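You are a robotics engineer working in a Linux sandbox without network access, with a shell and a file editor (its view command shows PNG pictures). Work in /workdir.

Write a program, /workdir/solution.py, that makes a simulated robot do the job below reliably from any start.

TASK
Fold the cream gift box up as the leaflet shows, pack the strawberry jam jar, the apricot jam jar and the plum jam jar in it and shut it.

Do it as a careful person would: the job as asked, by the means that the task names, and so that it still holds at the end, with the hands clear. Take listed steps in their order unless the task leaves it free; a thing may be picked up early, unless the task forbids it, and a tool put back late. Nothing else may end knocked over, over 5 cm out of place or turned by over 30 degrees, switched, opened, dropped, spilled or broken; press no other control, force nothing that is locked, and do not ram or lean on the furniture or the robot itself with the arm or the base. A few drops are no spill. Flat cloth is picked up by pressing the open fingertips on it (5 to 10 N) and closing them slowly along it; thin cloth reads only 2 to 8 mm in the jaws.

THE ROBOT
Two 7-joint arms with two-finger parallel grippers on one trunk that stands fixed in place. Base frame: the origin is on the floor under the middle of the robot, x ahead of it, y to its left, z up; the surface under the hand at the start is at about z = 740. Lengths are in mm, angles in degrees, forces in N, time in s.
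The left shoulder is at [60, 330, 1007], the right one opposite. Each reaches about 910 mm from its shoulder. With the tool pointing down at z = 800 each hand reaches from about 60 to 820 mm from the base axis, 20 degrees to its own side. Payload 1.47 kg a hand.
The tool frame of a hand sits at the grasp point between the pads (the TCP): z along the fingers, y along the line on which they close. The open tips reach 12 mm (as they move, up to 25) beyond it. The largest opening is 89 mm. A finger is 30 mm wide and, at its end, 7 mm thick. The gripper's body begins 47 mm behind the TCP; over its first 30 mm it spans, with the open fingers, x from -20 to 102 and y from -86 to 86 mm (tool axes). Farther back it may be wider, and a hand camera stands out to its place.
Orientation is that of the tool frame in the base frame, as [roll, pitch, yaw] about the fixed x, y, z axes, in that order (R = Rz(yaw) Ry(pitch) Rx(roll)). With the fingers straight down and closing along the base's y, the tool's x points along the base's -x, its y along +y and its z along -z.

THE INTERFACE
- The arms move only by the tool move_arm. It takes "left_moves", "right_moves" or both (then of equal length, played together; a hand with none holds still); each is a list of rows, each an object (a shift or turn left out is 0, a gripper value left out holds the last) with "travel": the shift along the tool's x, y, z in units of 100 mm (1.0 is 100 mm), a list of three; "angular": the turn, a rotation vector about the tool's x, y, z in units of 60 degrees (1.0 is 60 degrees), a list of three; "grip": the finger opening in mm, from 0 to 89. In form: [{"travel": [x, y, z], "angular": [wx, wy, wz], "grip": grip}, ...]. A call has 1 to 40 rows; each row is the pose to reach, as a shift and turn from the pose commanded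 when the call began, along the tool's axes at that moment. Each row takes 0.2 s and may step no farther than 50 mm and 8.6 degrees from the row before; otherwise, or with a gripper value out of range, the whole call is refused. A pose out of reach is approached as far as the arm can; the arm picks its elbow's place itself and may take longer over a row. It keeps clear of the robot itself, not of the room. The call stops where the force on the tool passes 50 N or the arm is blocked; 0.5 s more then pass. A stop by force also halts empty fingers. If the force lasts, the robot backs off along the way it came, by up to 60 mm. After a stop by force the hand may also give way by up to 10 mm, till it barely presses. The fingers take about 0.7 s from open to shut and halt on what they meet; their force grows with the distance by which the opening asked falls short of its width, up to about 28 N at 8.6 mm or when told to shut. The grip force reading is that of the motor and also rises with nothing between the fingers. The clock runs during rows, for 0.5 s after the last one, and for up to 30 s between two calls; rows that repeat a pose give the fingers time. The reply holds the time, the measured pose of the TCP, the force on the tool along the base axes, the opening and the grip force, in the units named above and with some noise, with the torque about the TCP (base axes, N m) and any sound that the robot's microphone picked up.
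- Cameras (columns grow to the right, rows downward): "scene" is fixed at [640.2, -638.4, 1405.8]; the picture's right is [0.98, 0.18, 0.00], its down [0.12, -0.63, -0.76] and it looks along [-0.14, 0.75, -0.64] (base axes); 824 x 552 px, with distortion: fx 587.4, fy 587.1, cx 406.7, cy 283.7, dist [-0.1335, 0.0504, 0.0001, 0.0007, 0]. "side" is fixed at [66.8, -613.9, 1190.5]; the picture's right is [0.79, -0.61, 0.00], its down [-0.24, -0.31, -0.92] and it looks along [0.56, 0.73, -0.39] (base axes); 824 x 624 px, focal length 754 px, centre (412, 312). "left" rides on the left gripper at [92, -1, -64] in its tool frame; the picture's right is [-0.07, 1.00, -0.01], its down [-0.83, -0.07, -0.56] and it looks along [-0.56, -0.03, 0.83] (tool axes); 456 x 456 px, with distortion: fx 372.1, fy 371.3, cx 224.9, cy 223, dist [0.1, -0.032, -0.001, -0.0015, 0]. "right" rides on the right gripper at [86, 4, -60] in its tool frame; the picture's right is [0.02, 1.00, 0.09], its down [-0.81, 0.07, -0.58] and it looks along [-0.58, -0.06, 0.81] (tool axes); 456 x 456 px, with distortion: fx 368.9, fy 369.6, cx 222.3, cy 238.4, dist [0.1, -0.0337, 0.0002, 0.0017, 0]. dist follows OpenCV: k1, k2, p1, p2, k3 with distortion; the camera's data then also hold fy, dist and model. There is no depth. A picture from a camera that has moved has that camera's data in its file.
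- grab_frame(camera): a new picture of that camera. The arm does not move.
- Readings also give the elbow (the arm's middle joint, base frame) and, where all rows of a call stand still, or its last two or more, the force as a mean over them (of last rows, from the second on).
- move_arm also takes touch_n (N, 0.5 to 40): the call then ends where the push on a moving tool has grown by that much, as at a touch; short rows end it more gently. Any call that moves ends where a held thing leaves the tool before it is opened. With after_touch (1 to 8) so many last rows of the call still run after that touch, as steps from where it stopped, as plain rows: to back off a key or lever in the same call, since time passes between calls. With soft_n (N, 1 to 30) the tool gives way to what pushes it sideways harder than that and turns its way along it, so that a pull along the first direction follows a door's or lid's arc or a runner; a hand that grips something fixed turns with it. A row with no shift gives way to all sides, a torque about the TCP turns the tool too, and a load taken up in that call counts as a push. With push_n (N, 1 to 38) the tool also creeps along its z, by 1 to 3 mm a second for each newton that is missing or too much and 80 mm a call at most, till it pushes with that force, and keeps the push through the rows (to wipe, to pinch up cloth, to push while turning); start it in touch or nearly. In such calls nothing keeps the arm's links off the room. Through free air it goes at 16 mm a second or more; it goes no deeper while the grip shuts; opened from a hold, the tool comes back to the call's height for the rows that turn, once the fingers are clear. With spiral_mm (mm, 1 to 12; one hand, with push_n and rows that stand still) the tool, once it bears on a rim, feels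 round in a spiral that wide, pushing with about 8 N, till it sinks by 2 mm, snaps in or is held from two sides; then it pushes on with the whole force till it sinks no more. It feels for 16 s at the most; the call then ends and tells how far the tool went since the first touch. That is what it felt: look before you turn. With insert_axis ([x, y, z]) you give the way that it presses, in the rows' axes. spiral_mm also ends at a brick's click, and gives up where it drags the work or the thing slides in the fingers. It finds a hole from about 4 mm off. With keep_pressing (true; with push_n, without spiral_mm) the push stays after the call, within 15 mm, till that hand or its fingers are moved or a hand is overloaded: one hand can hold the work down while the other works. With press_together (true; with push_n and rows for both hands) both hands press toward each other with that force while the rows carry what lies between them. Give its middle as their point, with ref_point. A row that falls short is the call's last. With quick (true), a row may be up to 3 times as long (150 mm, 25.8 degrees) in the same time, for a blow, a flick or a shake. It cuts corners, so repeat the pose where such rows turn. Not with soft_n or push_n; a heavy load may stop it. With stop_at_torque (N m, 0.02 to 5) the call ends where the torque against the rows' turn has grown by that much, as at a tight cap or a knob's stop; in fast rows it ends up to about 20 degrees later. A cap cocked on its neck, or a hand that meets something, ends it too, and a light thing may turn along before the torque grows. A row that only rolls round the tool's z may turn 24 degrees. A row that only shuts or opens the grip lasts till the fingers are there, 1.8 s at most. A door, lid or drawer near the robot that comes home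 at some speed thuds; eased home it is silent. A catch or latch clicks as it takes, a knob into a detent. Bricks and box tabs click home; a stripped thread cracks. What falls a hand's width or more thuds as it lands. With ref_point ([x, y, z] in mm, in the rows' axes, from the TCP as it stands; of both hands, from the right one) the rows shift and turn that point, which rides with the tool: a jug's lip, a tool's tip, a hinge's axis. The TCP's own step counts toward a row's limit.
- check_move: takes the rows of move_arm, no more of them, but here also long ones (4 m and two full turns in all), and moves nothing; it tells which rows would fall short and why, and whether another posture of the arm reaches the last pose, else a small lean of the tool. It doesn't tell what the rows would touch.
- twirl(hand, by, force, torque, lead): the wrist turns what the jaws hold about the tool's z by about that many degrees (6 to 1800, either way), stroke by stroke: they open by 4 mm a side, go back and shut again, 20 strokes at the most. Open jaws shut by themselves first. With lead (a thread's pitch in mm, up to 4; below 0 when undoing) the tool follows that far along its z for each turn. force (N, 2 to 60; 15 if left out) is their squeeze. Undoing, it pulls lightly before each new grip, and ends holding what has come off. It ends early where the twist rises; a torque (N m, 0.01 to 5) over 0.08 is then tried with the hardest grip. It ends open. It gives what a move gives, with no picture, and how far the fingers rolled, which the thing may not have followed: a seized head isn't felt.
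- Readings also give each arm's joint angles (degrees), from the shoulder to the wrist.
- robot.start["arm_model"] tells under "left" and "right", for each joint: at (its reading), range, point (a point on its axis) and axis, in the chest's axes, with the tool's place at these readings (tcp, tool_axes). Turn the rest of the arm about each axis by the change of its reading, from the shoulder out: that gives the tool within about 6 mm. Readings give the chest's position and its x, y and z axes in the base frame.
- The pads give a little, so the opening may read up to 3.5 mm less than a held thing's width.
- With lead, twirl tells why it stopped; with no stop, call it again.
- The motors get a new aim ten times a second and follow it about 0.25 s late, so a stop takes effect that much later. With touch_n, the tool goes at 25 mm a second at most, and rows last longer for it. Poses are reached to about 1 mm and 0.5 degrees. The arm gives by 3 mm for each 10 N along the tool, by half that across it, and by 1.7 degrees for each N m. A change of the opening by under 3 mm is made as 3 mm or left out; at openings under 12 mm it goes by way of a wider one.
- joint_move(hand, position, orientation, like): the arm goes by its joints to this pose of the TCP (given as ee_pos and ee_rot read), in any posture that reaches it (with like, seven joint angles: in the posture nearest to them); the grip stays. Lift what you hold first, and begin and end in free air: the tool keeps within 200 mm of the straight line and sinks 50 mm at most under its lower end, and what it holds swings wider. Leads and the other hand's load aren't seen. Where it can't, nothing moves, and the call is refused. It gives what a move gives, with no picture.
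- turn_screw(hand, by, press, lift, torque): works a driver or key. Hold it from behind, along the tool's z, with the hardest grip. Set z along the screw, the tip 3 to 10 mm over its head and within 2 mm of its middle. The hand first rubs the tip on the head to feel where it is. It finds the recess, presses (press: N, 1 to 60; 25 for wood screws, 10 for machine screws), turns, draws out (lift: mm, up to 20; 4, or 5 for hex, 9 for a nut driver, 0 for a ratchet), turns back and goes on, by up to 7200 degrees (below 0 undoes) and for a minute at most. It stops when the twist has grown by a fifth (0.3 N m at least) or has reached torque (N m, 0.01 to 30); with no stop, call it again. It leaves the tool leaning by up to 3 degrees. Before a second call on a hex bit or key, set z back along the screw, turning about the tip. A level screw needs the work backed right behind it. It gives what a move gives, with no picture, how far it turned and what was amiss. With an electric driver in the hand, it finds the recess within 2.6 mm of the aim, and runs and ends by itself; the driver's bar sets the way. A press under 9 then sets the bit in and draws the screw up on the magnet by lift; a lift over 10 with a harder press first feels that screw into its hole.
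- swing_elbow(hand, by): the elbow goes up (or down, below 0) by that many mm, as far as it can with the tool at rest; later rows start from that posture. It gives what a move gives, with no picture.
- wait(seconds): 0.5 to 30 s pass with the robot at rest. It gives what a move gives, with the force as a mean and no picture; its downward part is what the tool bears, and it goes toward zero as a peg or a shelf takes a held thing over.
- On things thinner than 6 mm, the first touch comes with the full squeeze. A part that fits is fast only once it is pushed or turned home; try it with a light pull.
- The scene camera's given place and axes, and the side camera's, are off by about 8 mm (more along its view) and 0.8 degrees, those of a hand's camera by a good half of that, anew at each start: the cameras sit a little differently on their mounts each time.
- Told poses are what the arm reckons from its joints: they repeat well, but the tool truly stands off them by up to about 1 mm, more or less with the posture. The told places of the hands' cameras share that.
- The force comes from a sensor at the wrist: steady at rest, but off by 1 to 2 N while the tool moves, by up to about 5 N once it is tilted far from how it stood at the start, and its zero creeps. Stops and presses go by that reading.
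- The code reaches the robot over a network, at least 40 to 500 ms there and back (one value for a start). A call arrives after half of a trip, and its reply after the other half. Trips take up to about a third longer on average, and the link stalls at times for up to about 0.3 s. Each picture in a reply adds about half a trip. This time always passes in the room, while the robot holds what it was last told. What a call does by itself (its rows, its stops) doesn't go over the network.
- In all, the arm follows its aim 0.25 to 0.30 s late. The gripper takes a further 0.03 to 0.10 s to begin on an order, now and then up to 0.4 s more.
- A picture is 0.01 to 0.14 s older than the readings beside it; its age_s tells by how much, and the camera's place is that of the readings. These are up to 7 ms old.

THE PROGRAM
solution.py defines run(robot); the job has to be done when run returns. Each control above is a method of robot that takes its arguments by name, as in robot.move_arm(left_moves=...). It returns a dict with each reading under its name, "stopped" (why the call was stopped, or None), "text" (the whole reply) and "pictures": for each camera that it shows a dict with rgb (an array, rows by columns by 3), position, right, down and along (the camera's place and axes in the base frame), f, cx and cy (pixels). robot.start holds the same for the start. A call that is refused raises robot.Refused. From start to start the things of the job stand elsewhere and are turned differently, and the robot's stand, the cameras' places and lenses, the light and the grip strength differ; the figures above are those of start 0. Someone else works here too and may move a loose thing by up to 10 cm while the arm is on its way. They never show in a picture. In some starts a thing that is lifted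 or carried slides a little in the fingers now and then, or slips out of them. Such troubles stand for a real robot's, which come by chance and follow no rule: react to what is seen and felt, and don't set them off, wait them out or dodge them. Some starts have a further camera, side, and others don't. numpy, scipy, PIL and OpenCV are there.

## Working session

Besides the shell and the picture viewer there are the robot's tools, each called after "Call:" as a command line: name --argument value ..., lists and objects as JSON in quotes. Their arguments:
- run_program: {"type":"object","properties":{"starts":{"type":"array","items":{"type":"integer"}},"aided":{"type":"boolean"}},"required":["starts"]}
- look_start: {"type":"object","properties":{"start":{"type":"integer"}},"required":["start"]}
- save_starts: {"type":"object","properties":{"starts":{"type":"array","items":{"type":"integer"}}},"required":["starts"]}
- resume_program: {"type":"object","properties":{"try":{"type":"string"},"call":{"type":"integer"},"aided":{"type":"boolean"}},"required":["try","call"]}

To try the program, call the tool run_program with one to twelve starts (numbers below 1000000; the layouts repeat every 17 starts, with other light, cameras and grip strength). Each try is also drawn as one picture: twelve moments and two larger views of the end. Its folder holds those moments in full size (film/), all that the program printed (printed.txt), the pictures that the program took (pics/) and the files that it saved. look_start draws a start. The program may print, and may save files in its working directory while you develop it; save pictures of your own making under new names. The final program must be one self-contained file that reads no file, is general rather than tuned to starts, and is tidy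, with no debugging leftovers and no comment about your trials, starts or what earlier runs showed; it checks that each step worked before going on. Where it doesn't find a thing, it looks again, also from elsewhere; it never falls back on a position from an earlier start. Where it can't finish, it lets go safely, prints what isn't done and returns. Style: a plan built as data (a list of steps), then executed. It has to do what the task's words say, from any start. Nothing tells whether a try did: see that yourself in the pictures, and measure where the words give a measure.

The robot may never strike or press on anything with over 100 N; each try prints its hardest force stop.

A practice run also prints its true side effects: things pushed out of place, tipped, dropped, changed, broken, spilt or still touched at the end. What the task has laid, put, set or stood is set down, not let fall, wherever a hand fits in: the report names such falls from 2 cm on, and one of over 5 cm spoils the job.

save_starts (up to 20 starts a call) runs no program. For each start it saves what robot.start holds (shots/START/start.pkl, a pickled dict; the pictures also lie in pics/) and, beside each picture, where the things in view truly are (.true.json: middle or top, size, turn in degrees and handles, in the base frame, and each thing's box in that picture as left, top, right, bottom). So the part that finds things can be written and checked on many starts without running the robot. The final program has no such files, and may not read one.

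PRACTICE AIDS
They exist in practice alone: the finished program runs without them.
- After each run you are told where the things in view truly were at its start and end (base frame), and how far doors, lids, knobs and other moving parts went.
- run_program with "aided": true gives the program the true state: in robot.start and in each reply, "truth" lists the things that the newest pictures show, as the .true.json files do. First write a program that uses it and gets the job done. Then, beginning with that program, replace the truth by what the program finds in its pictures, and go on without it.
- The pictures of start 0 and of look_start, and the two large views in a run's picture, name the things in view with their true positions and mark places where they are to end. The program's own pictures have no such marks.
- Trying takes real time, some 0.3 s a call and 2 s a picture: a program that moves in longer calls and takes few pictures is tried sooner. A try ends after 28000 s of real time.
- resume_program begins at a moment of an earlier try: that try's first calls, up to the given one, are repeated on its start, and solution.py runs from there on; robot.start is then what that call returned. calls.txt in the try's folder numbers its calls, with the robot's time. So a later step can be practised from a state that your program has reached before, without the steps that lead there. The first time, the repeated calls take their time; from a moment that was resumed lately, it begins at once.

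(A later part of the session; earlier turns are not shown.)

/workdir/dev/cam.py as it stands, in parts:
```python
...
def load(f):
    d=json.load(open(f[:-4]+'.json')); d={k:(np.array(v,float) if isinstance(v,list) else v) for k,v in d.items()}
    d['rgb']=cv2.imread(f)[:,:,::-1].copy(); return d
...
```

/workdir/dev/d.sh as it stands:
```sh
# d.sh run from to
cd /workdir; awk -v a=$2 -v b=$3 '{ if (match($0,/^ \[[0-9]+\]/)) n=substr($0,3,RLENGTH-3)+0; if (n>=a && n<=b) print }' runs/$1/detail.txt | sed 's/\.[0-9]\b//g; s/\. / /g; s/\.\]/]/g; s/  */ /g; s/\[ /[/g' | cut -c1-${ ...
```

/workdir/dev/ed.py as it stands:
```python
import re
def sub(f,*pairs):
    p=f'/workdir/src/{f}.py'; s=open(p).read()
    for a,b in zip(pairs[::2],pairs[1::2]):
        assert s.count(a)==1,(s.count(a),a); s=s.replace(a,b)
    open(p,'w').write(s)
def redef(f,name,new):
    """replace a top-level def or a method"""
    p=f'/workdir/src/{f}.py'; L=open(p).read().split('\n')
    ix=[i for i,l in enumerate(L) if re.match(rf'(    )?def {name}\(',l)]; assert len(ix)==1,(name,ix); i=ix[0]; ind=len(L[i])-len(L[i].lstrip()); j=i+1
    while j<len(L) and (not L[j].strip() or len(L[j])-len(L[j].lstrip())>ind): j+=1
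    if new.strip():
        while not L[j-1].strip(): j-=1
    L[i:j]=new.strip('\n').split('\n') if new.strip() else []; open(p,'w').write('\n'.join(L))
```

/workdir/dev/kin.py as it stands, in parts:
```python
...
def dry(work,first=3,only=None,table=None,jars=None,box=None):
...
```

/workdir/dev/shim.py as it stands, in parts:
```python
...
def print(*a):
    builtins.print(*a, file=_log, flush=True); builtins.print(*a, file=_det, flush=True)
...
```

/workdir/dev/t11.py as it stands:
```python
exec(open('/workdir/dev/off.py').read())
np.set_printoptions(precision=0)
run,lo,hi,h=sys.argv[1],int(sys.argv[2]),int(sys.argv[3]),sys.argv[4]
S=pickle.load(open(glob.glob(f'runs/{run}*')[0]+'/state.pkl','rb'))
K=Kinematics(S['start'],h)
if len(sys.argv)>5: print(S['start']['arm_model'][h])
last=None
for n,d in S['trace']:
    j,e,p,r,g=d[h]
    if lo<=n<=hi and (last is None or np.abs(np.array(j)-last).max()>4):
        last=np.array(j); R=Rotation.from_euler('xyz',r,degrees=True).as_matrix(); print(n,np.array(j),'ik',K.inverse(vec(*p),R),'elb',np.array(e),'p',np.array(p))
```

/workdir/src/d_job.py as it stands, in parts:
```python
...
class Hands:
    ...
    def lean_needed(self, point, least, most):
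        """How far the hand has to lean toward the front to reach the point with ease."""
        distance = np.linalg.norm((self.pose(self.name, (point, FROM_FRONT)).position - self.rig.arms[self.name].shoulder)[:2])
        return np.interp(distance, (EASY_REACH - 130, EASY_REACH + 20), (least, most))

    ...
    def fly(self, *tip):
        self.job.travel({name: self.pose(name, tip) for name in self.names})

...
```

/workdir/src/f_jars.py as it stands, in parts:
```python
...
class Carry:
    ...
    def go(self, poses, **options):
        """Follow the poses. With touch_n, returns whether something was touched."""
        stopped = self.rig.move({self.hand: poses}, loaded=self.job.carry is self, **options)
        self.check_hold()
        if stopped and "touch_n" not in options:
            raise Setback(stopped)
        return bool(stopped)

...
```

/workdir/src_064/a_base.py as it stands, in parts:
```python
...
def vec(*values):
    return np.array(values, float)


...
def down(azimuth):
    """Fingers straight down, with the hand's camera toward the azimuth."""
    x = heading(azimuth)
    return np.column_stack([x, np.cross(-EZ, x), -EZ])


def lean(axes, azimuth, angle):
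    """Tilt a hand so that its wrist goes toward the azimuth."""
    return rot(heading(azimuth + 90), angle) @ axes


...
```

```bash
cd /workdir && sh dev/d.sh 065_start10 312 345 190 | sed 's/| r .*g[0-9]* / /'; echo; sh dev/d.sh 065_start15 308 326 190| sed 's/| r .*g[0-9]* / /'; ls runs | tail -20; grep -n "roll the left" runs/063_start14/log.txt runs/063_start6/log.txt
```

```text
 [313] 468 | l [205 -69 129] F[-0 0 0 ] g58  bw=81 fw=83 liw=3 lwt=15 rbe=-40 rfe=-38 @624,-142,738/-102/0
 JM [-1 33 34 90 -20 62 -135 ] [30 29 -6 91 3 60 -149]
 [314] 470 |*l [227 -9 118] F[-0 -0 0] g16  bw=81 fw=83 liw=3 lwt=15 rbe=-40 rfe=-38 @624,-142,738/-102/0
 [315] 473 |*l [108 -3 111] F[0 0 0] g55  bw=81 fw=83 lfe=89 liw=6 low=88 lwt=22 rbe=-40 rfe=-38 @624,-142,738/-102/0
 [316] 476 |*l [81 -3 75 ] F[-0 0 2] g55  bw=81 fw=83 lbe=90 lfe=90 liw=19 low=90 lwt=61 rbe=-40 rfe=-38 @624,-142,738/-102/0
 [317] 479 |*l [79 -4 20] F[-1 -0 0] g35  bw=83 fw=83 lbe=90 lfe=90 liw=73 low=90 lwt=78 rbe=-40 rfe=-38 @624,-142,738/-102/0
 [318] 485 |*l [90 -2 22] F[1 -0 -3] g9  bw=83 fw=83 lbe=90 lfe=90 liw=111 low=90 lwt=69 rbe=-40 rfe=-38 @624,-142,738/-102/0
 [319] 489 |*l [90 -2 22] F[3 -3 4] g9  bw=83 fw=83 lbe=90 lfe=90 liw=111 low=90 lwt=69 rbe=-40 rfe=-38 @625,-142,738/-102/0
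 [320] 493 |*l [88 -3 78] F[-0 0 0] g0  bw=83 fw=83 lbe=82 lfe=84 liw=64 low=52 lwt=44 rbe=-40 rfe=-38 @625,-141,738/-102/0
 [321] 496 |*l [81 -3 66] F[-1 -6 15] g0  bw=83 fw=84 lbe=92 lfe=92 liw=74 low=56 lwt=44 rbe=-40 rfe=-38 @625,-141,738/-102/0
 [322] 498 |*l [86 -3 85 ] F[-0 0 0] g0  bw=84 fw=84 lbe=82 lfe=84 liw=64 low=52 lwt=44 rbe=-40 rfe=-38 @625,-141,738/-102/0
 SETBACK the tabs did not click home
Could not roll the left inner wall in: the tabs did not click home.
 [323] 500 |*l [85 -3 84] F[-0 0 0] g10  bw=84 fw=84 lbe=82 lfe=84 liw=64 low=52 lwt=44 rbe=-40 rfe=-38 @625,-141,738/-102/0
 [324] 502 |*l [85 -13 162] F[-0 0 0] g10  bw=84 fw=84 liw=64 rbe=-40 rfe=-38 @625,-141,738/-102/0
 [325] 505 | l [85 -14 162] F[-0 0 0] g10 |*r [60 -3 2] F[0 1 21] g31 bw=84 fw=84 liw=64 rbe=-40 rfe=-38 @625,-141,738/-102/0
 [326] 509 |*l [197 -25 189] F[-0 0 0] g88  bw=84 fw=84 lbe=82 lfe=84 rbe=-40 rfe=-38 @625,-141,738/-102/0
 [327] 510 | l [197 -25 189] F[-0 0 0] g88  bw=84 fw=84 lbe=82 lfe=84 rbe=-40 rfe=-38 @625,-141,738/-102/0
 loc 485 0.72 err[-0 0 -0 -0] lfe=90(84) lbe=90(82) low=90
18 [331] t=510 roll the left inner wall in
 [332] 514 | l [195 -27 190] F[0 0 0] g88  bw=84 fw=84 lbe=82 lfe=84 rbe=-40 rfe=-38 @625,-141,738/-102/0
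 JM [55 47 -51 68 35 80 103] [30 36 -8 70 4 73 118]
 [333] 516 |*l [147 -4 87] F[-0 0 0] g49  bw=84 fw=84 lfe=84 liw=64 low=52 lwt=44 rbe=-40 rfe=-38 @625,-141,738/-102/0
 [334] 519 |*l [77 -4 60] F[1 0 -0] g50  bw=84 fw=84 lbe=88 lfe=88 liw=64 low=82 lwt=44 rbe=-40 rfe=-38 @625,-141,738/-102/0
 [335] 523 |*l [80 -4 21] F[-0 0 1 ] g36  bw=84 fw=84 lbe=89 lfe=89 liw=91 low=88 lwt=61 rbe=-40 rfe=-38 @625,-141,738/-102/0
 [336] 529 |*l [89 -3 23 ] F[0 1 0] g9  bw=84 fw=84 lbe=90 lfe=90 liw=112 low=90 lwt=68 rbe=-40 rfe=-38 @625,-141,738/-102/0
 [337] 533 |*l [89 -3 23 ] F[1 -3 8] g9  bw=84 fw=84 lbe=90 lfe=90 liw=111 low=90 lwt=69 rbe=-40 rfe=-38 @625,-141,738/-102/0
 [338] 536 |*l [88 -4 79 ] F[-0 0 0] g0  bw=84 fw=84 lbe=82 lfe=84 liw=66 low=52 lwt=44 rbe=-40 rfe=-38 @625,-141,738/-102/0
 [339] 540 |*l [83 -3 65] F[-1 -6 17] g0  bw=84 fw=84 lbe=88 lfe=88 liw=75 low=54 lwt=44 rbe=-40 rfe=-38 @625,-141,738/-102/0
 [340] 541 |*l [86 -4 83 ] F[0 0 0] g0  bw=84 fw=84 lbe=82 lfe=84 liw=66 low=52 lwt=44 rbe=-40 rfe=-38 @625,-141,738/-102/0
 [341] 546 |*l [179 -80 110] F[-0 0 0] g59  bw=84 fw=84 liw=66 lwt=44 rbe=-40 rfe=-38 @625,-141,738/-102/0
 [342] 547 | l [179 -80 109] F[-0 0 0] g59  bw=84 fw=84 liw=66 lwt=44 rbe=-40 rfe=-38 @625,-141,738/-102/0
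 loc 422 0.75 err[-0 0 -0 -0] low=90 lwt=89(44) liw=91(66)
19 [346] t=547 hold the left wall

 [309] 474 | l [205 -69 129] F[0 -0 0] g58  bw=81 fw=82 liw=4 lwt=14 rbe=-41 rfe=-38 @562,-265,747/-96/0
 JM [14 31 32 90 -18 63 -115] [44 27 -5 90 2 61 -128]
 [310] 475 |*l [226 -9 118] F[0 -0 0] g15  bw=81 fw=82 liw=4 lwt=14 rbe=-41 rfe=-38 @562,-265,747/-96/0
 [311] 479 |*l [108 -4 110] F[0 -0 0] g55  bw=81 fw=82 lfe=89 liw=7 low=89 lwt=20 rbe=-41 rfe=-38 @562,-265,747/-96/0
 [312] 481 |*l [81 -4 74] F[-0 0 2] g56  bw=82 fw=82 lbe=90 lfe=90 liw=17 low=90 lwt=62 rbe=-41 rfe=-38 @562,-265,747/-96/0
 [313] 486 |*l [80 -4 21] F[-0 -1 0] g34  bw=83 fw=83 lbe=89 lfe=89 liw=77 low=88 lwt=74 rbe=-41 rfe=-38 @562,-265,747/-96/0
 [314] 491 |*l [90 -3 22] F[3 -0 0] g9  bw=83 fw=83 lbe=90 lfe=90 liw=111 low=90 lwt=69 rbe=-41 rfe=-38 @562,-265,747/-96/0
 [315] 496 |*l [90 -2 22 ] F[4 -1 3] g9  bw=83 fw=83 lbe=90 lfe=90 liw=111 low=90 lwt=69 rbe=-41 rfe=-38 @563,-265,747/-96/0
 [316] 499 |*l [87 -3 79 ] F[0 -0 -0] g0  bw=83 fw=83 lbe=81 lfe=84 liw=65 low=52 lwt=43 rbe=-41 rfe=-38 @563,-265,747/-96/0
 [317] 503 |*l [81 -3 65] F[-0 -4 13] g0  bw=83 fw=83 lbe=91 lfe=91 liw=74 low=55 lwt=44 rbe=-41 rfe=-38 @563,-265,747/-96/0
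 [318] 504 |*l [86 -3 83] F[0 -1 1] g0  bw=84 fw=84 lbe=81 lfe=82 liw=65 low=51 lwt=43 rbe=-41 rfe=-38 @563,-265,747/-96/0
 SETBACK the tabs did not click home
Could not roll the left inner wall in: the tabs did not click home.
 [319] 506 |*l [86 -3 82] F[0 -0 -0] g10  bw=84 fw=84 lbe=81 lfe=82 liw=65 low=51 lwt=43 rbe=-41 rfe=-38 @563,-265,747/-96/0
 [320] 508 |*l [86 -14 161] F[0 -0 0] g10  bw=84 fw=84 liw=65 rbe=-41 rfe=-38 @563,-265,747/-96/0
 [321] 510 | l [87 -14 160] F[0 -0 0] g10 |*r [60 -4 2] F[-0 0 21] g31 bw=84 fw=84 liw=65 rbe=-41 rfe=-38 @563,-265,747/-96/0
 [322] 514 |*l [196 -19 190 ] F[0 -0 0] g88  bw=84 fw=84 lfe=82 rbe=-41 rfe=-38 @563,-265,747/-96/0
 [323] 515 | l [197 -19 190 ] F[0 -0 0] g88  bw=84 fw=84 lfe=82 rbe=-41 rfe=-38 @563,-265,747/-96/0
 loc 360 0.60 err[1 -0 0 -0] lfe=90(82) low=90
18 [327] t=515 roll the left inner wall in
059_start0
060_start0
061_start0
062_start13
062_start14
062_start2
062_start4
062_start5
062_start7
063_start1
063_start13
063_start14
063_start3
063_start5
063_start6
063_start7
063_start8
064_start7
065_start10
065_start15
runs/063_start14/log.txt:38:18 [316] t=455 roll the left inner wall in
runs/063_start6/log.txt:37:18 [262] t=445 roll the left inner wall in
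```

```bash
cd /workdir && f() { sh dev/d.sh $1 $2 $3 200 | sed 's/| r .*g[0-9]* / /; s/ rbe=.*//; s/bw=.* liw/liw/'; }; f 063_start6 264 272; echo; f 063_start14 319 345; echo; f 063_start7 1 1000 | grep -A12 "roll the left"|tail -9; grep -n "^31[89] \|^320 " runs/065_start10/calls.txt | cut -c1-300; ls runs/065_start10/film | head -20
```

```text
 [264] 451 |*l [219 -30 122 ] F[0 -0 -0] g30  liw=4 lwt=14
 [265] 452 |*l [227 -9 119] F[0 -0 -0] g16  liw=4 lwt=14
 [266] 456 |*l [108 -4 107] F[0 -0 -0] g55  liw=7 low=90 lwt=20
 [267] 458 |*l [81 -3 70] F[-0 0 2] g56  liw=17 low=90 lwt=63
 [268] 463 |*l [80 -4 17] F[-0 0 1] g35  liw=66 low=90 lwt=85
 [269] 469 |*l [90 -3 19] F[2 0 -1] g9  liw=110 low=90 lwt=70
 [270] 474 |*l [90 -3 16] F[4 -1 6] g9  liw=101 low=90 lwt=80
 !! 270 heard click, click
 [271] 477 |*l [88 -4 75] F[0 -0 -0] g0  liw=100 low=90 lwt=79
 [272] 481 |*l [85 -4 60] F[2 -10 22] g0  liw=87 low=90 lwt=94

 [319] 463 |*l [108 -4 107] F[0 0 -0] g55  liw=6 low=90 lwt=22
 [320] 466 |*l [81 -4 71] F[-0 0 2] g55  liw=16 low=90 lwt=62
 [321] 469 |*l [80 -4 17] F[-1 0 1] g35  liw=68 low=90 lwt=83
 [322] 480 |*l [90 -3 18] F[2 0 -3] g9  liw=110 low=90 lwt=70
 [323] 485 |*l [90 -3 17] F[3 -2 6] g9  liw=105 low=90 lwt=76
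 [324] 488 |*l [87 -4 75] F[-0 0 -0 ] g0  liw=104 low=90 lwt=76
 [325] 492 |*l [85 -4 59] F[0 -7 18] g0  liw=91 low=90 lwt=90
 !! 325 heard click, click
 [326] 493 |*l [86 -4 80 ] F[-0 0 -0] g0  liw=91 low=90 lwt=88
 [327] 494 | l [87 -4 80] F[-0 0 -0] g0  liw=91 low=90 lwt=88
 JM [5 20 23 114 -10 47 -153] [24 19 2 114 -1 47 -160]
 [328] 496 |*l [179 -80 109] F[-0 0 0 ] g60  bw=86 fw=88 lfe=90 lwt=88
 [329] 498 | l [179 -80 110] F[-0 0 -0 ] g60  bw=86 fw=88 lfe=90 lwt=88
 loc 512 0.63 err[0 -0 0 0] l=4(-1) low=89
19 [333] t=498 hold the left wall
 [334] 501 |*l [99 -30 84] F[0 0 0 ] g25  liw=91 low=90 lwt=88
 [335] 502 |*l [89 -8 29] F[-0 0 -0] g25  liw=91 low=90 lwt=88
 [336] 504 |*l [90 -8 30] F[1 -2 3] g9  liw=92 low=90 lwt=89
 [337] 505 |*l [90 -8 30] F[2 -4 7] g9  liw=92 low=90 lwt=89
20 [337] t=505 let go of the base
 [338] 507 | l [88 -7 30] F[0 -0 0] g9 |*r [61 -7 39] F[0 0 -0] g28 liw=92 low=90 lwt=89
 !! 338 stopped stopped in row 3 (right hand): the held thing left the tool; the commanded pose is now the measured one
 [339] 508 | l [88 -6 30] F[-0 0 0 ] g9 |*r [59 -5 92] F[0 0 -0] g28 liw=92 low=90 lwt=89 rfe=-40 @520,3,737/-98/0
 [340] 510 | l [88 -6 30] F[-0 0 -0] g9 |*r [189 -25 92] F[0 0 0 ] g28 liw=92 low=90 lwt=89 rfe=-40 @520,3,737/-98/0
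 [341] 514 | l [88 -6 30] F[-0 0 0] g9 |*r [180 -79 110] F[-0 0 -0] g60 liw=92 low=90 lwt=89 rfe=-40 @521,3,737/-98/0
 [342] 516 | l [88 -6 30] F[-0 0 0] g9  liw=92 low=90 lwt=89 rfe=-40 @521,3,737/-98/0
 loc 612 0.81 err[-0 -0 0 0] 
21 [346] t=516 fold the right front ear in

 [339] 539 |*l [108 -3 107] F[1 0 0] g56  liw=6 low=90 lwt=21
 [340] 542 |*l [82 -3 71] F[0 2 2] g56  liw=16 low=90 lwt=63
 [341] 546 |*l [80 -3 17] F[-0 1 1] g34  liw=66 low=90 lwt=86
 [342] 552 |*l [90 -4 19] F[1 -1 0] g9  liw=110 low=90 lwt=70
 [343] 557 |*l [90 -3 17] F[3 -4 8] g9  liw=100 low=90 lwt=80
 !! 343 heard click, click
 [344] 560 |*l [88 -4 75] F[0 0 0] g0  liw=100 low=90 lwt=80
 [345] 564 |*l [86 -3 59] F[3 -9 24] g0  liw=86 low=90 lwt=94
 [346] 565 |*l [86 -4 79] F[0 0 0] g0  liw=87 low=90 lwt=93
318:318 484.9 s move_arm
319:319 489.4 s move_arm
320:320 492.7 s move_arm
00_0s.png
01_44s.png
02_83s.png
03_131s.png
04_171s.png
05_224s.png
06_279s.png
07_361s.png
08_406s.png
09_489s.png
10_547s.png
11_630s.png
```

```bash
cd /workdir && sed -n 1,270p src/c_vision.py
```

```text
# ---------------------------------------------------------------- pictures

ROBOT_FRONT = 170
TABLE_RIM = 12
TINT = np.float32([[1, 1, 0.12], [-1, 0, 0], [0, -1, 0]])
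MOUNT_SPREAD = {False: vec(6, 6, 12, 0.7, 0.7, 0.7), True: vec(3, 3, 8, 0.4, 0.4, 0.4)}


def robot_spheres(rig, camera):
    """Spheres that cover what the camera can see of the robot."""
    spheres = []
    for hand in HANDS:
        spheres += list(hand_spheres(rig.pose(hand), [] if hand == camera else HAND_BODY))
        if hand != camera:
            joints = rig.arms[hand].forward(rig.joints(hand))[2]
            links = [(joints[0] - 267 * EZ, joints[0], 70), (joints[0], joints[3], 85),
                     (joints[3], joints[4], 95), (joints[4], joints[6], 65)]
            spheres += [(*point, radius) for a, b, radius in links for point in np.linspace(a, b, 5)]
    return np.array(spheres)


class View:
    """A picture and its camera, whose mount is corrected by a shift and a turn."""

    def __init__(self, camera, picture, spheres, mount):
        self.camera, self.picture, self.spheres, self.mount = camera, picture, spheres, mount
        self.rgb = np.asarray(picture["rgb"], np.float32)
        self.told_axes = Rotation.from_matrix(
            np.column_stack([picture[key] for key in ("right", "down", "along")])).as_matrix()
        self._slopes = {}

    @property
    def eye(self):
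        return self.picture["position"] + self.told_axes @ self.mount[:3]

    def project(self, points, nudge=np.zeros(6)):
        """Pixels of points in the base frame; points out of view fall outside the picture."""
        axes = self.told_axes @ cv2.Rodrigues(np.radians(self.mount[3:] + nudge[3:]))[0]
        eye = self.eye + self.told_axes @ nudge[:3]
        x, y, z = np.moveaxis((points - eye.astype(points.dtype)) @ axes.astype(points.dtype), -1, 0)
        z = np.maximum(z, 1)
        x, y = x / z, y / z
        k1, k2, p1, p2, k3 = map(float, self.picture.get("dist", [0] * 5))
        r = np.minimum(x * x + y * y, 1.2)
        u = x * k + 2 * p1 * x * y + p2 * (r + 2 * x * x)
        v = y * k + p1 * (r + 2 * y * y) + 2 * p2 * x * y
        f = float(self.picture["f"])
        return np.stack([f * u + self.picture["cx"], float(self.picture.get("fy", f)) * v + self.picture["cy"]], -1)

    def shows(self, points):
        """Which points are in the picture and not behind the robot."""
        pixels = self.project(points)
        seen = np.all((pixels > 3) & (pixels < vec(*self.rgb.shape[1::-1]) - 4), axis=-1)
        rays = points - self.eye
        lengths = np.sum(rays * rays, axis=-1)
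        for *centre, radius in self.spheres:
            centre = centre - self.eye
            along = rays @ centre
            share = np.clip(along / lengths, 0, 1)
            seen &= centre @ centre - 2 * share * along + share * share * lengths > radius * radius
        return seen

    def slopes(self, blur):
        """The gradient of the picture's paleness; with blur, its strength is evened out first."""
        if blur not in self._slopes:
            paleness = self.rgb @ np.float32([0, 0.3, 0.7]) + 12
            slope = np.dstack(np.gradient(cv2.GaussianBlur(paleness, (0, 0), 0.7 + blur / 6))[::-1])
            slope /= cv2.GaussianBlur(paleness, (0, 0), 8)[..., None]
            if blur:
                slope = cv2.GaussianBlur(slope / (np.linalg.norm(slope, axis=2, keepdims=True) + 0.04), (0, 0), blur)
            self._slopes[blur] = slope
        return self._slopes[blur]


def sample(image, pixels):
    """The image's values at pixels, for an array of pixels of two or three dimensions."""
    grid = np.asarray(pixels, np.float32).reshape(-1, *pixels.shape[-2:])
    values = cv2.remap(image, grid, None, cv2.INTER_LINEAR)
    return values.reshape(pixels.shape[:-1] + image.shape[2:])


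Outline = namedtuple("Outline", "index points pixels normals signed")


def visible_outline(model, view, whole=False):
    """The cut edges that a view shows. Those that are signed must be darker on the outside."""
    points, normals, faces = model.cut_edges(view.eye)
    sight, tangents = unit(view.eye - points), np.cross(normals, faces)
    pixels = view.project(points)
    across = unit((view.project(points + tangents) - pixels) @ [[0, -1], [1, 0]] + 1e-9)
    lying = (points[:, 2] < model["z"] + 2 * CARD) & (faces[:, 2] > 0.9)
    signed = lying | (np.sum(normals * sight, axis=1) > 0.25)
    shown = (np.abs(np.sum(tangents * sight, axis=1)) < 0.9) & (np.sum(faces * sight, axis=1) > 0.15)
    if not whole:
        shown &= view.shows(points) & ~model.hides(view.eye, points)
    index = np.flatnonzero(shown)
    return Outline(index, points[index], pixels[index], across[index], signed[index])


def edge_response(view, outline, blur, pixels):
    slope = sample(view.slopes(blur), pixels)
    across = -(slope[..., 0] * outline.normals[:, 0] + slope[..., 1] * outline.normals[:, 1])
    along = slope[..., 0] * outline.normals[:, 1] - slope[..., 1] * outline.normals[:, 0]
    return np.where(outline.signed, across, np.abs(across)) - 0.5 * np.abs(along)


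def match_edges(view, outline, window):
    """For each point, how many pixels outward the likeliest edge lies, and how clear it is (0 to 1)."""
    offsets = np.arange(-window - 0.5, window + 0.6, 0.5)
    response = edge_response(view, outline, 0, outline.pixels + offsets[:, None, None] * outline.normals)
    response = ndimage.gaussian_filter1d(response, 1, axis=0, mode="nearest")
    before, here, after = response[:-2], response[1:-1], response[2:]
    peaks = np.where((here >= before) & (here > after), np.maximum(here, 0), 0)
    best = np.argmax(peaks / (1 + (offsets[1:-1, None] / window) ** 2), axis=0), np.arange(peaks.shape[1])
    fraction = (after - before)[best] / (2 * np.maximum((2 * here - before - after)[best], 1e-9))
    return offsets[1:-1][best[0]] + 0.5 * np.clip(fraction, -1, 1), np.clip(peaks[best] / 0.03 - 0.3, 0, 1)


def search_place(model, views, reach, turn, step):
    """The place and yaw within reach of the model's at which its outline matches best."""
    offsets = np.arange(-(reach // step), reach // step + 1) * step
    shifts = np.float32([(x, y, 0) for x in offsets for y in offsets])
    blur, best = round(0.6 * step), (-np.inf, model)
    for yaw in model["yaw"] + np.linspace(-turn, turn, 2 * round(2.4 * turn / step) + 1):
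        turned, scores = model.changed({"yaw": yaw}), np.zeros(len(shifts))
        for view in views:
            outline = visible_outline(turned, view, whole=reach > 150)
            outline = Outline(*(field[::max(1, round(step / 2.5))] for field in outline))
            if len(outline.index):
                pixels = view.project(outline.points.astype(np.float32) + shifts[:, None])
                scores += edge_response(view, outline, blur, pixels).sum(axis=1)
        if scores.max() > best[0]:
            x, y, _ = model.origin + shifts[scores.argmax()]
            best = scores.max(), turned.changed({"x": x, "y": y})
    return best[1]


def outline_support(model, view):
    """How well a view bears the outline out. Edges that are a little off or of the wrong sign count in part."""
    outline = visible_outline(model, view)
    if not len(outline.index):
        return 0
    slack = np.clip(view.picture["f"] / np.linalg.norm(outline.points - view.eye, axis=1), 1, 3)
    near = outline.pixels + np.outer((-1, 0, 1), slack)[..., None] * outline.normals
    loose = edge_response(view, outline._replace(signed=False), 1, near).max(axis=0)
    return np.sum(loose + 0.5 * edge_response(view, outline, 1, outline.pixels) - 0.3)


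def search_fold(box, views, panel, angles):
    """The box with one panel at that of the angles at which it matches best. A lid's flap may have sprung back."""
    def score(folded):
        return sum(outline_support(folded, view) for view in views) - min(3, abs(folded[panel] - box[panel]) / 8)

    options = [{panel: angle} for angle in angles]
    if panel == "lid":
        options += [{panel: angle, "tuck flap": flap} for angle in angles[angles < 66] for flap in (44, 51, 58, 65)]
    return max(map(box.changed, options), key=score)


def fit(model, views, spreads, cameras=(), windows=(8, 5, 3, 2, 2)):
    """Fit the model's values named in spreads, and the mounts of the cameras, to the edges in the views."""
    names, start = list(spreads), model
    mounts = {view.camera: view.mount for view in views if view.camera in cameras}
    spread = np.concatenate([list(spreads.values())] + [MOUNT_SPREAD[camera in HANDS] for camera in mounts])
    for window in windows:
        nudged, rows = [model.changed({name: model[name] + 0.1}) for name in names], []
        for view in views:
            outline = visible_outline(model, view)
            if len(outline.index) < 5:
                continue
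            moved = [view.project(other.cut_edges(view.eye)[0][outline.index]) for other in nudged]
            moved += [view.project(outline.points, nudge * (camera == view.camera))
                      for camera in mounts for nudge in 0.1 * np.eye(6)]
            slopes = 10 * np.sum((np.array(moved) - outline.pixels) * outline.normals, axis=2)
            rows.append(np.column_stack([*match_edges(view, outline, window), slopes.T]))
        if not rows:
            break
        rows = np.vstack(rows)
        drift = np.concatenate([[model[name] - start[name] for name in names], *mounts.values()])
        step = robust_step(rows[:, 2:], rows[:, 0], rows[:, 1], window / 3.5, drift, spread)
        model = model.changed({name: model[name] + change for name, change in zip(names, step)})
        for mount, change in zip(mounts.values(), step[len(names):].reshape(-1, 6)):
            mount += change
    return model


def robust_step(slopes, misses, weights, scale, drift, spread):
    """Least squares that discounts outliers and keeps each value near its start."""
    step = np.zeros(len(spread))
    for _ in range(5):
        weighted = slopes.T * weights / (1 + ((misses - slopes @ step) / scale) ** 2) / max(1, scale) ** 2
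        step = np.linalg.solve(weighted @ slopes + np.diag(spread ** -2.0), weighted @ misses - drift / spread ** 2)
    return step


def agreement(model, views):
    """How many outline points the views show, and the share of them that lie on an edge."""
    hits = [np.zeros(0)]
    for view in views:
        outline = visible_outline(model, view)
        if len(outline.index):
            offset, clarity = match_edges(view, outline, 2)
            hits.append(clarity * (np.abs(offset) < 1.5))
    hits = np.concatenate(hits)
    return len(hits), hits.sum() / max(1, len(hits))


def aim_camera(model, views, camera):
    """Turn a camera's mount until the outline falls roughly on the model's edges in its pictures."""
    views = [view for view in views if view.camera == camera]
    shifts = np.float32([(u, v) for u in range(-26, 27, 2) for v in range(-26, 27, 2)])
    scores = -0.02 * np.sum(shifts ** 2, axis=1)
    for view in views:
        outline = visible_outline(model, view)
        if len(outline.index):
            scores += edge_response(view, outline, 3, outline.pixels + shifts[:, None]).sum(axis=1)
    u, v = np.degrees(shifts[scores.argmax()] / views[0].picture["f"])
    views[0].mount[3:5] += v, -u


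def level_grid(centre, reach, cell):
    offsets = np.arange(-reach, reach, cell) + cell / 2
    return np.float32(centre + np.stack(np.meshgrid(offsets, offsets, [0], indexing="ij"), -1)[:, :, 0])


def top_view(view, grid, box=None):
    """The picture laid on a level grid of points, and where it shows them."""
    points = grid[2::4, 2::4]
    shown = view.shows(points)
    if box:
        shown &= ~box.hides(view.eye, points.reshape(-1, 3)).reshape(shown.shape)
    return sample(view.rgb, view.project(grid)), cv2.resize(np.float32(shown), grid.shape[:2]) > 0.9


def ring_score(image, radius):
    """From -1 to 1: how evenly the image falls off outward on a circle about each pixel."""
    slopes = np.array(np.gradient(cv2.GaussianBlur(image, (0, 0), 0.7)))
    slopes /= np.hypot(np.linalg.norm(slopes, axis=0), 0.1)
    offsets = np.mgrid[-12:13, -12:13]
    distance = np.linalg.norm(offsets, axis=0) + 1e-6
    ring = np.exp(-(distance - radius) ** 2)
    kernels = offsets * ring / distance / ring.sum()
    return -sum(cv2.filter2D(slope, -1, kernel) for slope, kernel in zip(slopes, kernels))


def find_jars(views, box, like, reach):
    """Up to three jars like the given one and within reach of it: white lid labels with a coloured dot."""
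    cell = 2
    grid = level_grid(like.origin, reach, cell)
    total, weight = np.zeros(grid.shape[:2]), np.full(grid.shape[:2], min(0.15, 0.03 * len(views)))
    for view in views:
        rgb, shown = top_view(view, grid, box)
        whiteness = np.log(rgb[..., 2] + 15) - 0.5 * np.log(rgb[..., 0] + 15)
        radius = LABEL_SHARE * like["width"] / cell
        label = np.max([ring_score(whiteness, size * radius) for size in (0.88, 0.95, 1.02)], axis=0)
        dot = ndimage.maximum_filter(-ring_score(whiteness, 0.145 * like["width"] / cell), 7)
        trust, slack = (1, 3) if view.camera in HANDS else (0.4, 7)
        score, shown = np.minimum(label, dot + 0.15), ndimage.minimum_filter(shown, 11)
        total += trust * shown * (0.15 * score + 0.85 * ndimage.maximum_filter(score, slack))
        weight += trust * shown
    scores, jars = total / weight, []
    while len(jars) < 3 and scores.max() > 0.55:
        x, y, _ = centre = grid.reshape(-1, 3)[scores.argmax()]
        jars.append(like.changed({"x": float(x), "y": float(y)}))
        scores[np.linalg.norm(grid - centre, axis=2) < 35] = 0
    return jars
```

```bash
cd /workdir && grep "Could not" runs/065_start15/log.txt | cut -c1-250; python3 dev/t11.py 065_start15 318 336 left | cut -c1-150; cat dev/t22.py; grep -c . runs/065_start1?/log.txt; sed -n 1,16p runs/065_start10/log.txt | cut -c1-160
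```

```text
Could not roll the left inner wall in: the tabs did not click home.
Could not roll the left inner wall in: row 1 steps farther than a row can; nothing moved.
Could not roll the left inner wall in: row 1 steps farther than a row can; nothing moved.
Could not roll the left inner wall in: row 1 steps farther than a row can; nothing moved.
318 [  50.   47.   -4.   70.   -9.   51. -134.] ik [  48.   47.    0.   71.  -13.   52. -132.] elb [ 222.  139. 1168.] p [ 562. -178.  855.]
320 [  51.   41.   -3.   67.   -9.   60. -135.] ik [  49.   41.    0.   67.  -11.   61. -133.] elb [ 210.  152. 1192.] p [ 551. -176.  933.]
322 [ 67.  46. -50.  68.  34.  81. 124.] ik [ 38.  36.   0.  69.   0.  74. 140.] elb [ 187.  130. 1188.] p [565. -67. 950.]
328 [ 44.  37.  -8.  69.   5.  75. 138.] ik [ 38.  36.   0.  69.  -0.  75. 140.] elb [ 222.  186. 1211.] p [565. -67. 950.]
329 [ 28.  33.  10. 103.  75.  25. 148.] ik [ 36.  33.   0. 102.  79.  29. 147.] elb [ 236.  228. 1224.] p [ 575. -103.  852.]
330 [ 79.  55. -51.  86.  77.  45. 176.] ik [  44.   42.    0.   90.   27.   22. -162.] elb [ 148.   82. 1146.] p [ 566. -178.  831.]
331 [ 86.  64. -64.  85.  86.  54. 176.] ik [  44.   42.    0.   90.   24.   23. -160.] elb [ 128.   62. 1116.] p [ 566. -178.  830.]
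334 [ 89.  68. -72.  86.  91.  61. 176.] ik [  44.   39.    0.   91.   22.   25. -158.] elb [ 114.   54. 1104.] p [ 562. -174.  848.]
336 [ 76.  61. -78.  65.  59.  93. 115.] ik [ 38.  36.   0.  69.  -0.  75. 140.] elb [ 174.   90. 1141.] p [566. -66. 950.]
from off import *
for l in locs(sys.argv[1]):
    if not any(a in l['step'] for a in sys.argv[2:]) or not l['unsure']: continue
    job=Job.__new__(Job); job.box=Box(l['prior']); V=l['V'](); t0=time.time(); job.locate(V,l['expected'],l['unsure']); T=l['truth'] or {}
    print(l['run'][4:],*[f"{job.box[k]:.0f}/{l['got'][k]:.0f}({T.get(k,-1):.0f})" for k in l['unsure']],end=' | ')
print(time.time()-t0)
runs/065_start10/log.txt:65
runs/065_start15/log.txt:64
0 [0] t=0 find the blank and the jars
     err[-1.4 -0.6  0.   0.2]  work [ 612.5 -142.5  738.2 -104. ] jars [721.  61.] [758.  -7.] [848.  69.]
1 [33] t=46 set aside the jars that are in the way
2 [84] t=127 slide the blank to the work place
 loc 1109 0.95 err[-1. -0.6 0. 0.2] 
 loc 1285 0.90 err[-1.1 -0.4 0. -0.1] 
 loc 1239 0.92 err[-1. 0.1 0.1 0.3] 
 loc 1219 0.93 err[-1.3 -0.1 -0.1 0. ] 
3 [124] t=175 measure the blank closely
     err[-1.  -0.  -0.1 -0.1]  work [ 612.5 -142.5  738.2 -104. ] jars [773. 169.] [815. 237.] [850. 145.]
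4 [147] t=200 hold the base down
 loc 997 0.92 err[-1. -0.6 -0.1 -0.1] 
5 [157] t=212 bend the right back ear up
 loc 775 0.88 err[-0.9 0.1 -0.1 0.3] rbe=18(18)
6 [169] t=227 raise the back wall
 loc 772 0.89 err[-0.7 -0.4 -0.1 0.2] bw=26(26)
```

```bash
cd /workdir && grep -h "out of reach" runs/0[56]*/log.txt | sed 's/.*arm can//' | cut -c1-110 | sort | uniq | shuf -n 12 --random-source=src/a_base.py; python3 - <<'E'
import sys; sys.path.insert(0,'/workdir/dev')
from ed import *
redef('g_fold','catch_sprung_side','''
def catch_sprung_side(hands):
    """Push a side that was rolled before upright with one finger, and bring the other down on its inner wall."""
    tilt = hands.lean_needed((60, 0, 0), 0, 15)

    def at(x, z, slant):
        axes = lean(down(np.interp(slant, (20, 40), (-90, -90 - 1.5 * tilt))), 0, slant)
        return (x, -4, z), axes, 50, (0, -25, 0)

    hands.fly(*at(165, 70, 45))
    hands.go([at(150, 46, 45), at(125, 46, 45), at(100, 50, 42), at(101, 52, 20)], step=10)
''')
E
cd dev && cat > t23.py <<'E'
from kin import *
import kin
W=pickle.load(open('/workdir/dev/work.pkl','rb')); W[115]=vec(562,-265,747,-96); W[110]=vec(624,-142,738,-102)
off.roll_over=off.catch_sprung_side
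for i in (10,110,15,115,14,0,7):
    r=dry(W[i],only=[18,25])
    for k,v in r.items():
        L=v['L']; print(i,k,L[::12,6].round(),L[:,5].min().round(),L[:,8].max().round())
E
python3 t23.py
```

```text
 row 12 (row 12: the arm is stretched; short by 9.0 mm and 6.0 degrees)
 row 1 (row 1: joint 7 at its end (1 is at the shoulder); short by 3.0 mm and 6.0 degrees)
 row 12 (row 12: joint 7 at its end (1 is at the shoulder); short by 2.0 mm and 4.0 degrees)
 row 1 (row 1: joint 7 at its end (1 is at the shoulder); short by 2.0 mm and 5.0 degrees)
 row 9 (row 9: the arm is stretched; short by 15.0 mm and 7.0 degrees)
 row 3 (row 3: the arm would meet the other arm; short by 4.0 mm and 0.0 degrees)
 row 12 (row 12: the arm is stretched; short by 7.0 mm and 7.0 degrees)
 row 10 (row 10: joint 6, 7 at its end (1 is at the shoulder); short by 5.0 mm and 10.0 degrees)
 row 5 (row 5: joint 7 at its end (1 is at the shoulder); short by 3.0 mm and 2.0 degrees)
 row 12 (row 12: joint 7 at its end (1 is at the shoulder); short by 3.0 mm and 6.0 degrees)
 row 3 (row 3: the arm would meet the other arm; short by 13.0 mm and 0.0 degrees)
 row 2 (row 2: the arm would meet the other arm; short by 4.0 mm and 0.0 degrees)
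10 (18, 'left') [119. 178. 206. 207. 206. 206. 206. 205. 205.] 32.0 596.0
10 (25, 'right') [116. 140. 209. 208. 208. 208. 208. 208. 208.] 36.0 460.0
110 (18, 'left') [120. 180. 210. 211. 210. 211. 211. 209. 210.] 34.0 596.0
110 (25, 'right') [116. 144. 205. 205. 204. 204. 204. 204. 204.] 36.0 472.0
15 (18, 'left') [  89. -140. -170. -138. -138. -138. -138. -138. -140. -139.] 40.0 598.0
15 (25, 'right') [113. 134. 194. 193. 192. 192. 192. 192. 192.] 34.0 454.0
115 (18, 'left') [  90. -138. -167. -130. -129. -130. -129. -129. -131. -130.] 44.0 600.0
115 (25, 'right') [111. 133. 185. 184. 183. 183. 183. 183. 184.] 35.0 476.0
14 (18, 'left') [115. 137. 201. 200. 200. 200. 200. 200. 200.] 36.0 469.0
14 (25, 'right') [118. 136. 219. 218. 218. 218. 218. 218. 218.] 29.0 454.0
0 (18, 'left') [117. 134. 215. 215. 214. 214. 214. 214. 214.] 30.0 455.0
0 (25, 'right') [116. 133. 211. 210. 209. 209. 209. 209. 210.] 30.0 454.0
7 (18, 'left') [115. 131. 205. 205. 204. 204. 204. 204. 204.] 29.0 453.0
7 (25, 'right') [118. 135. 222. 222. 221. 221. 221. 221. 221.] 27.0 453.0
```

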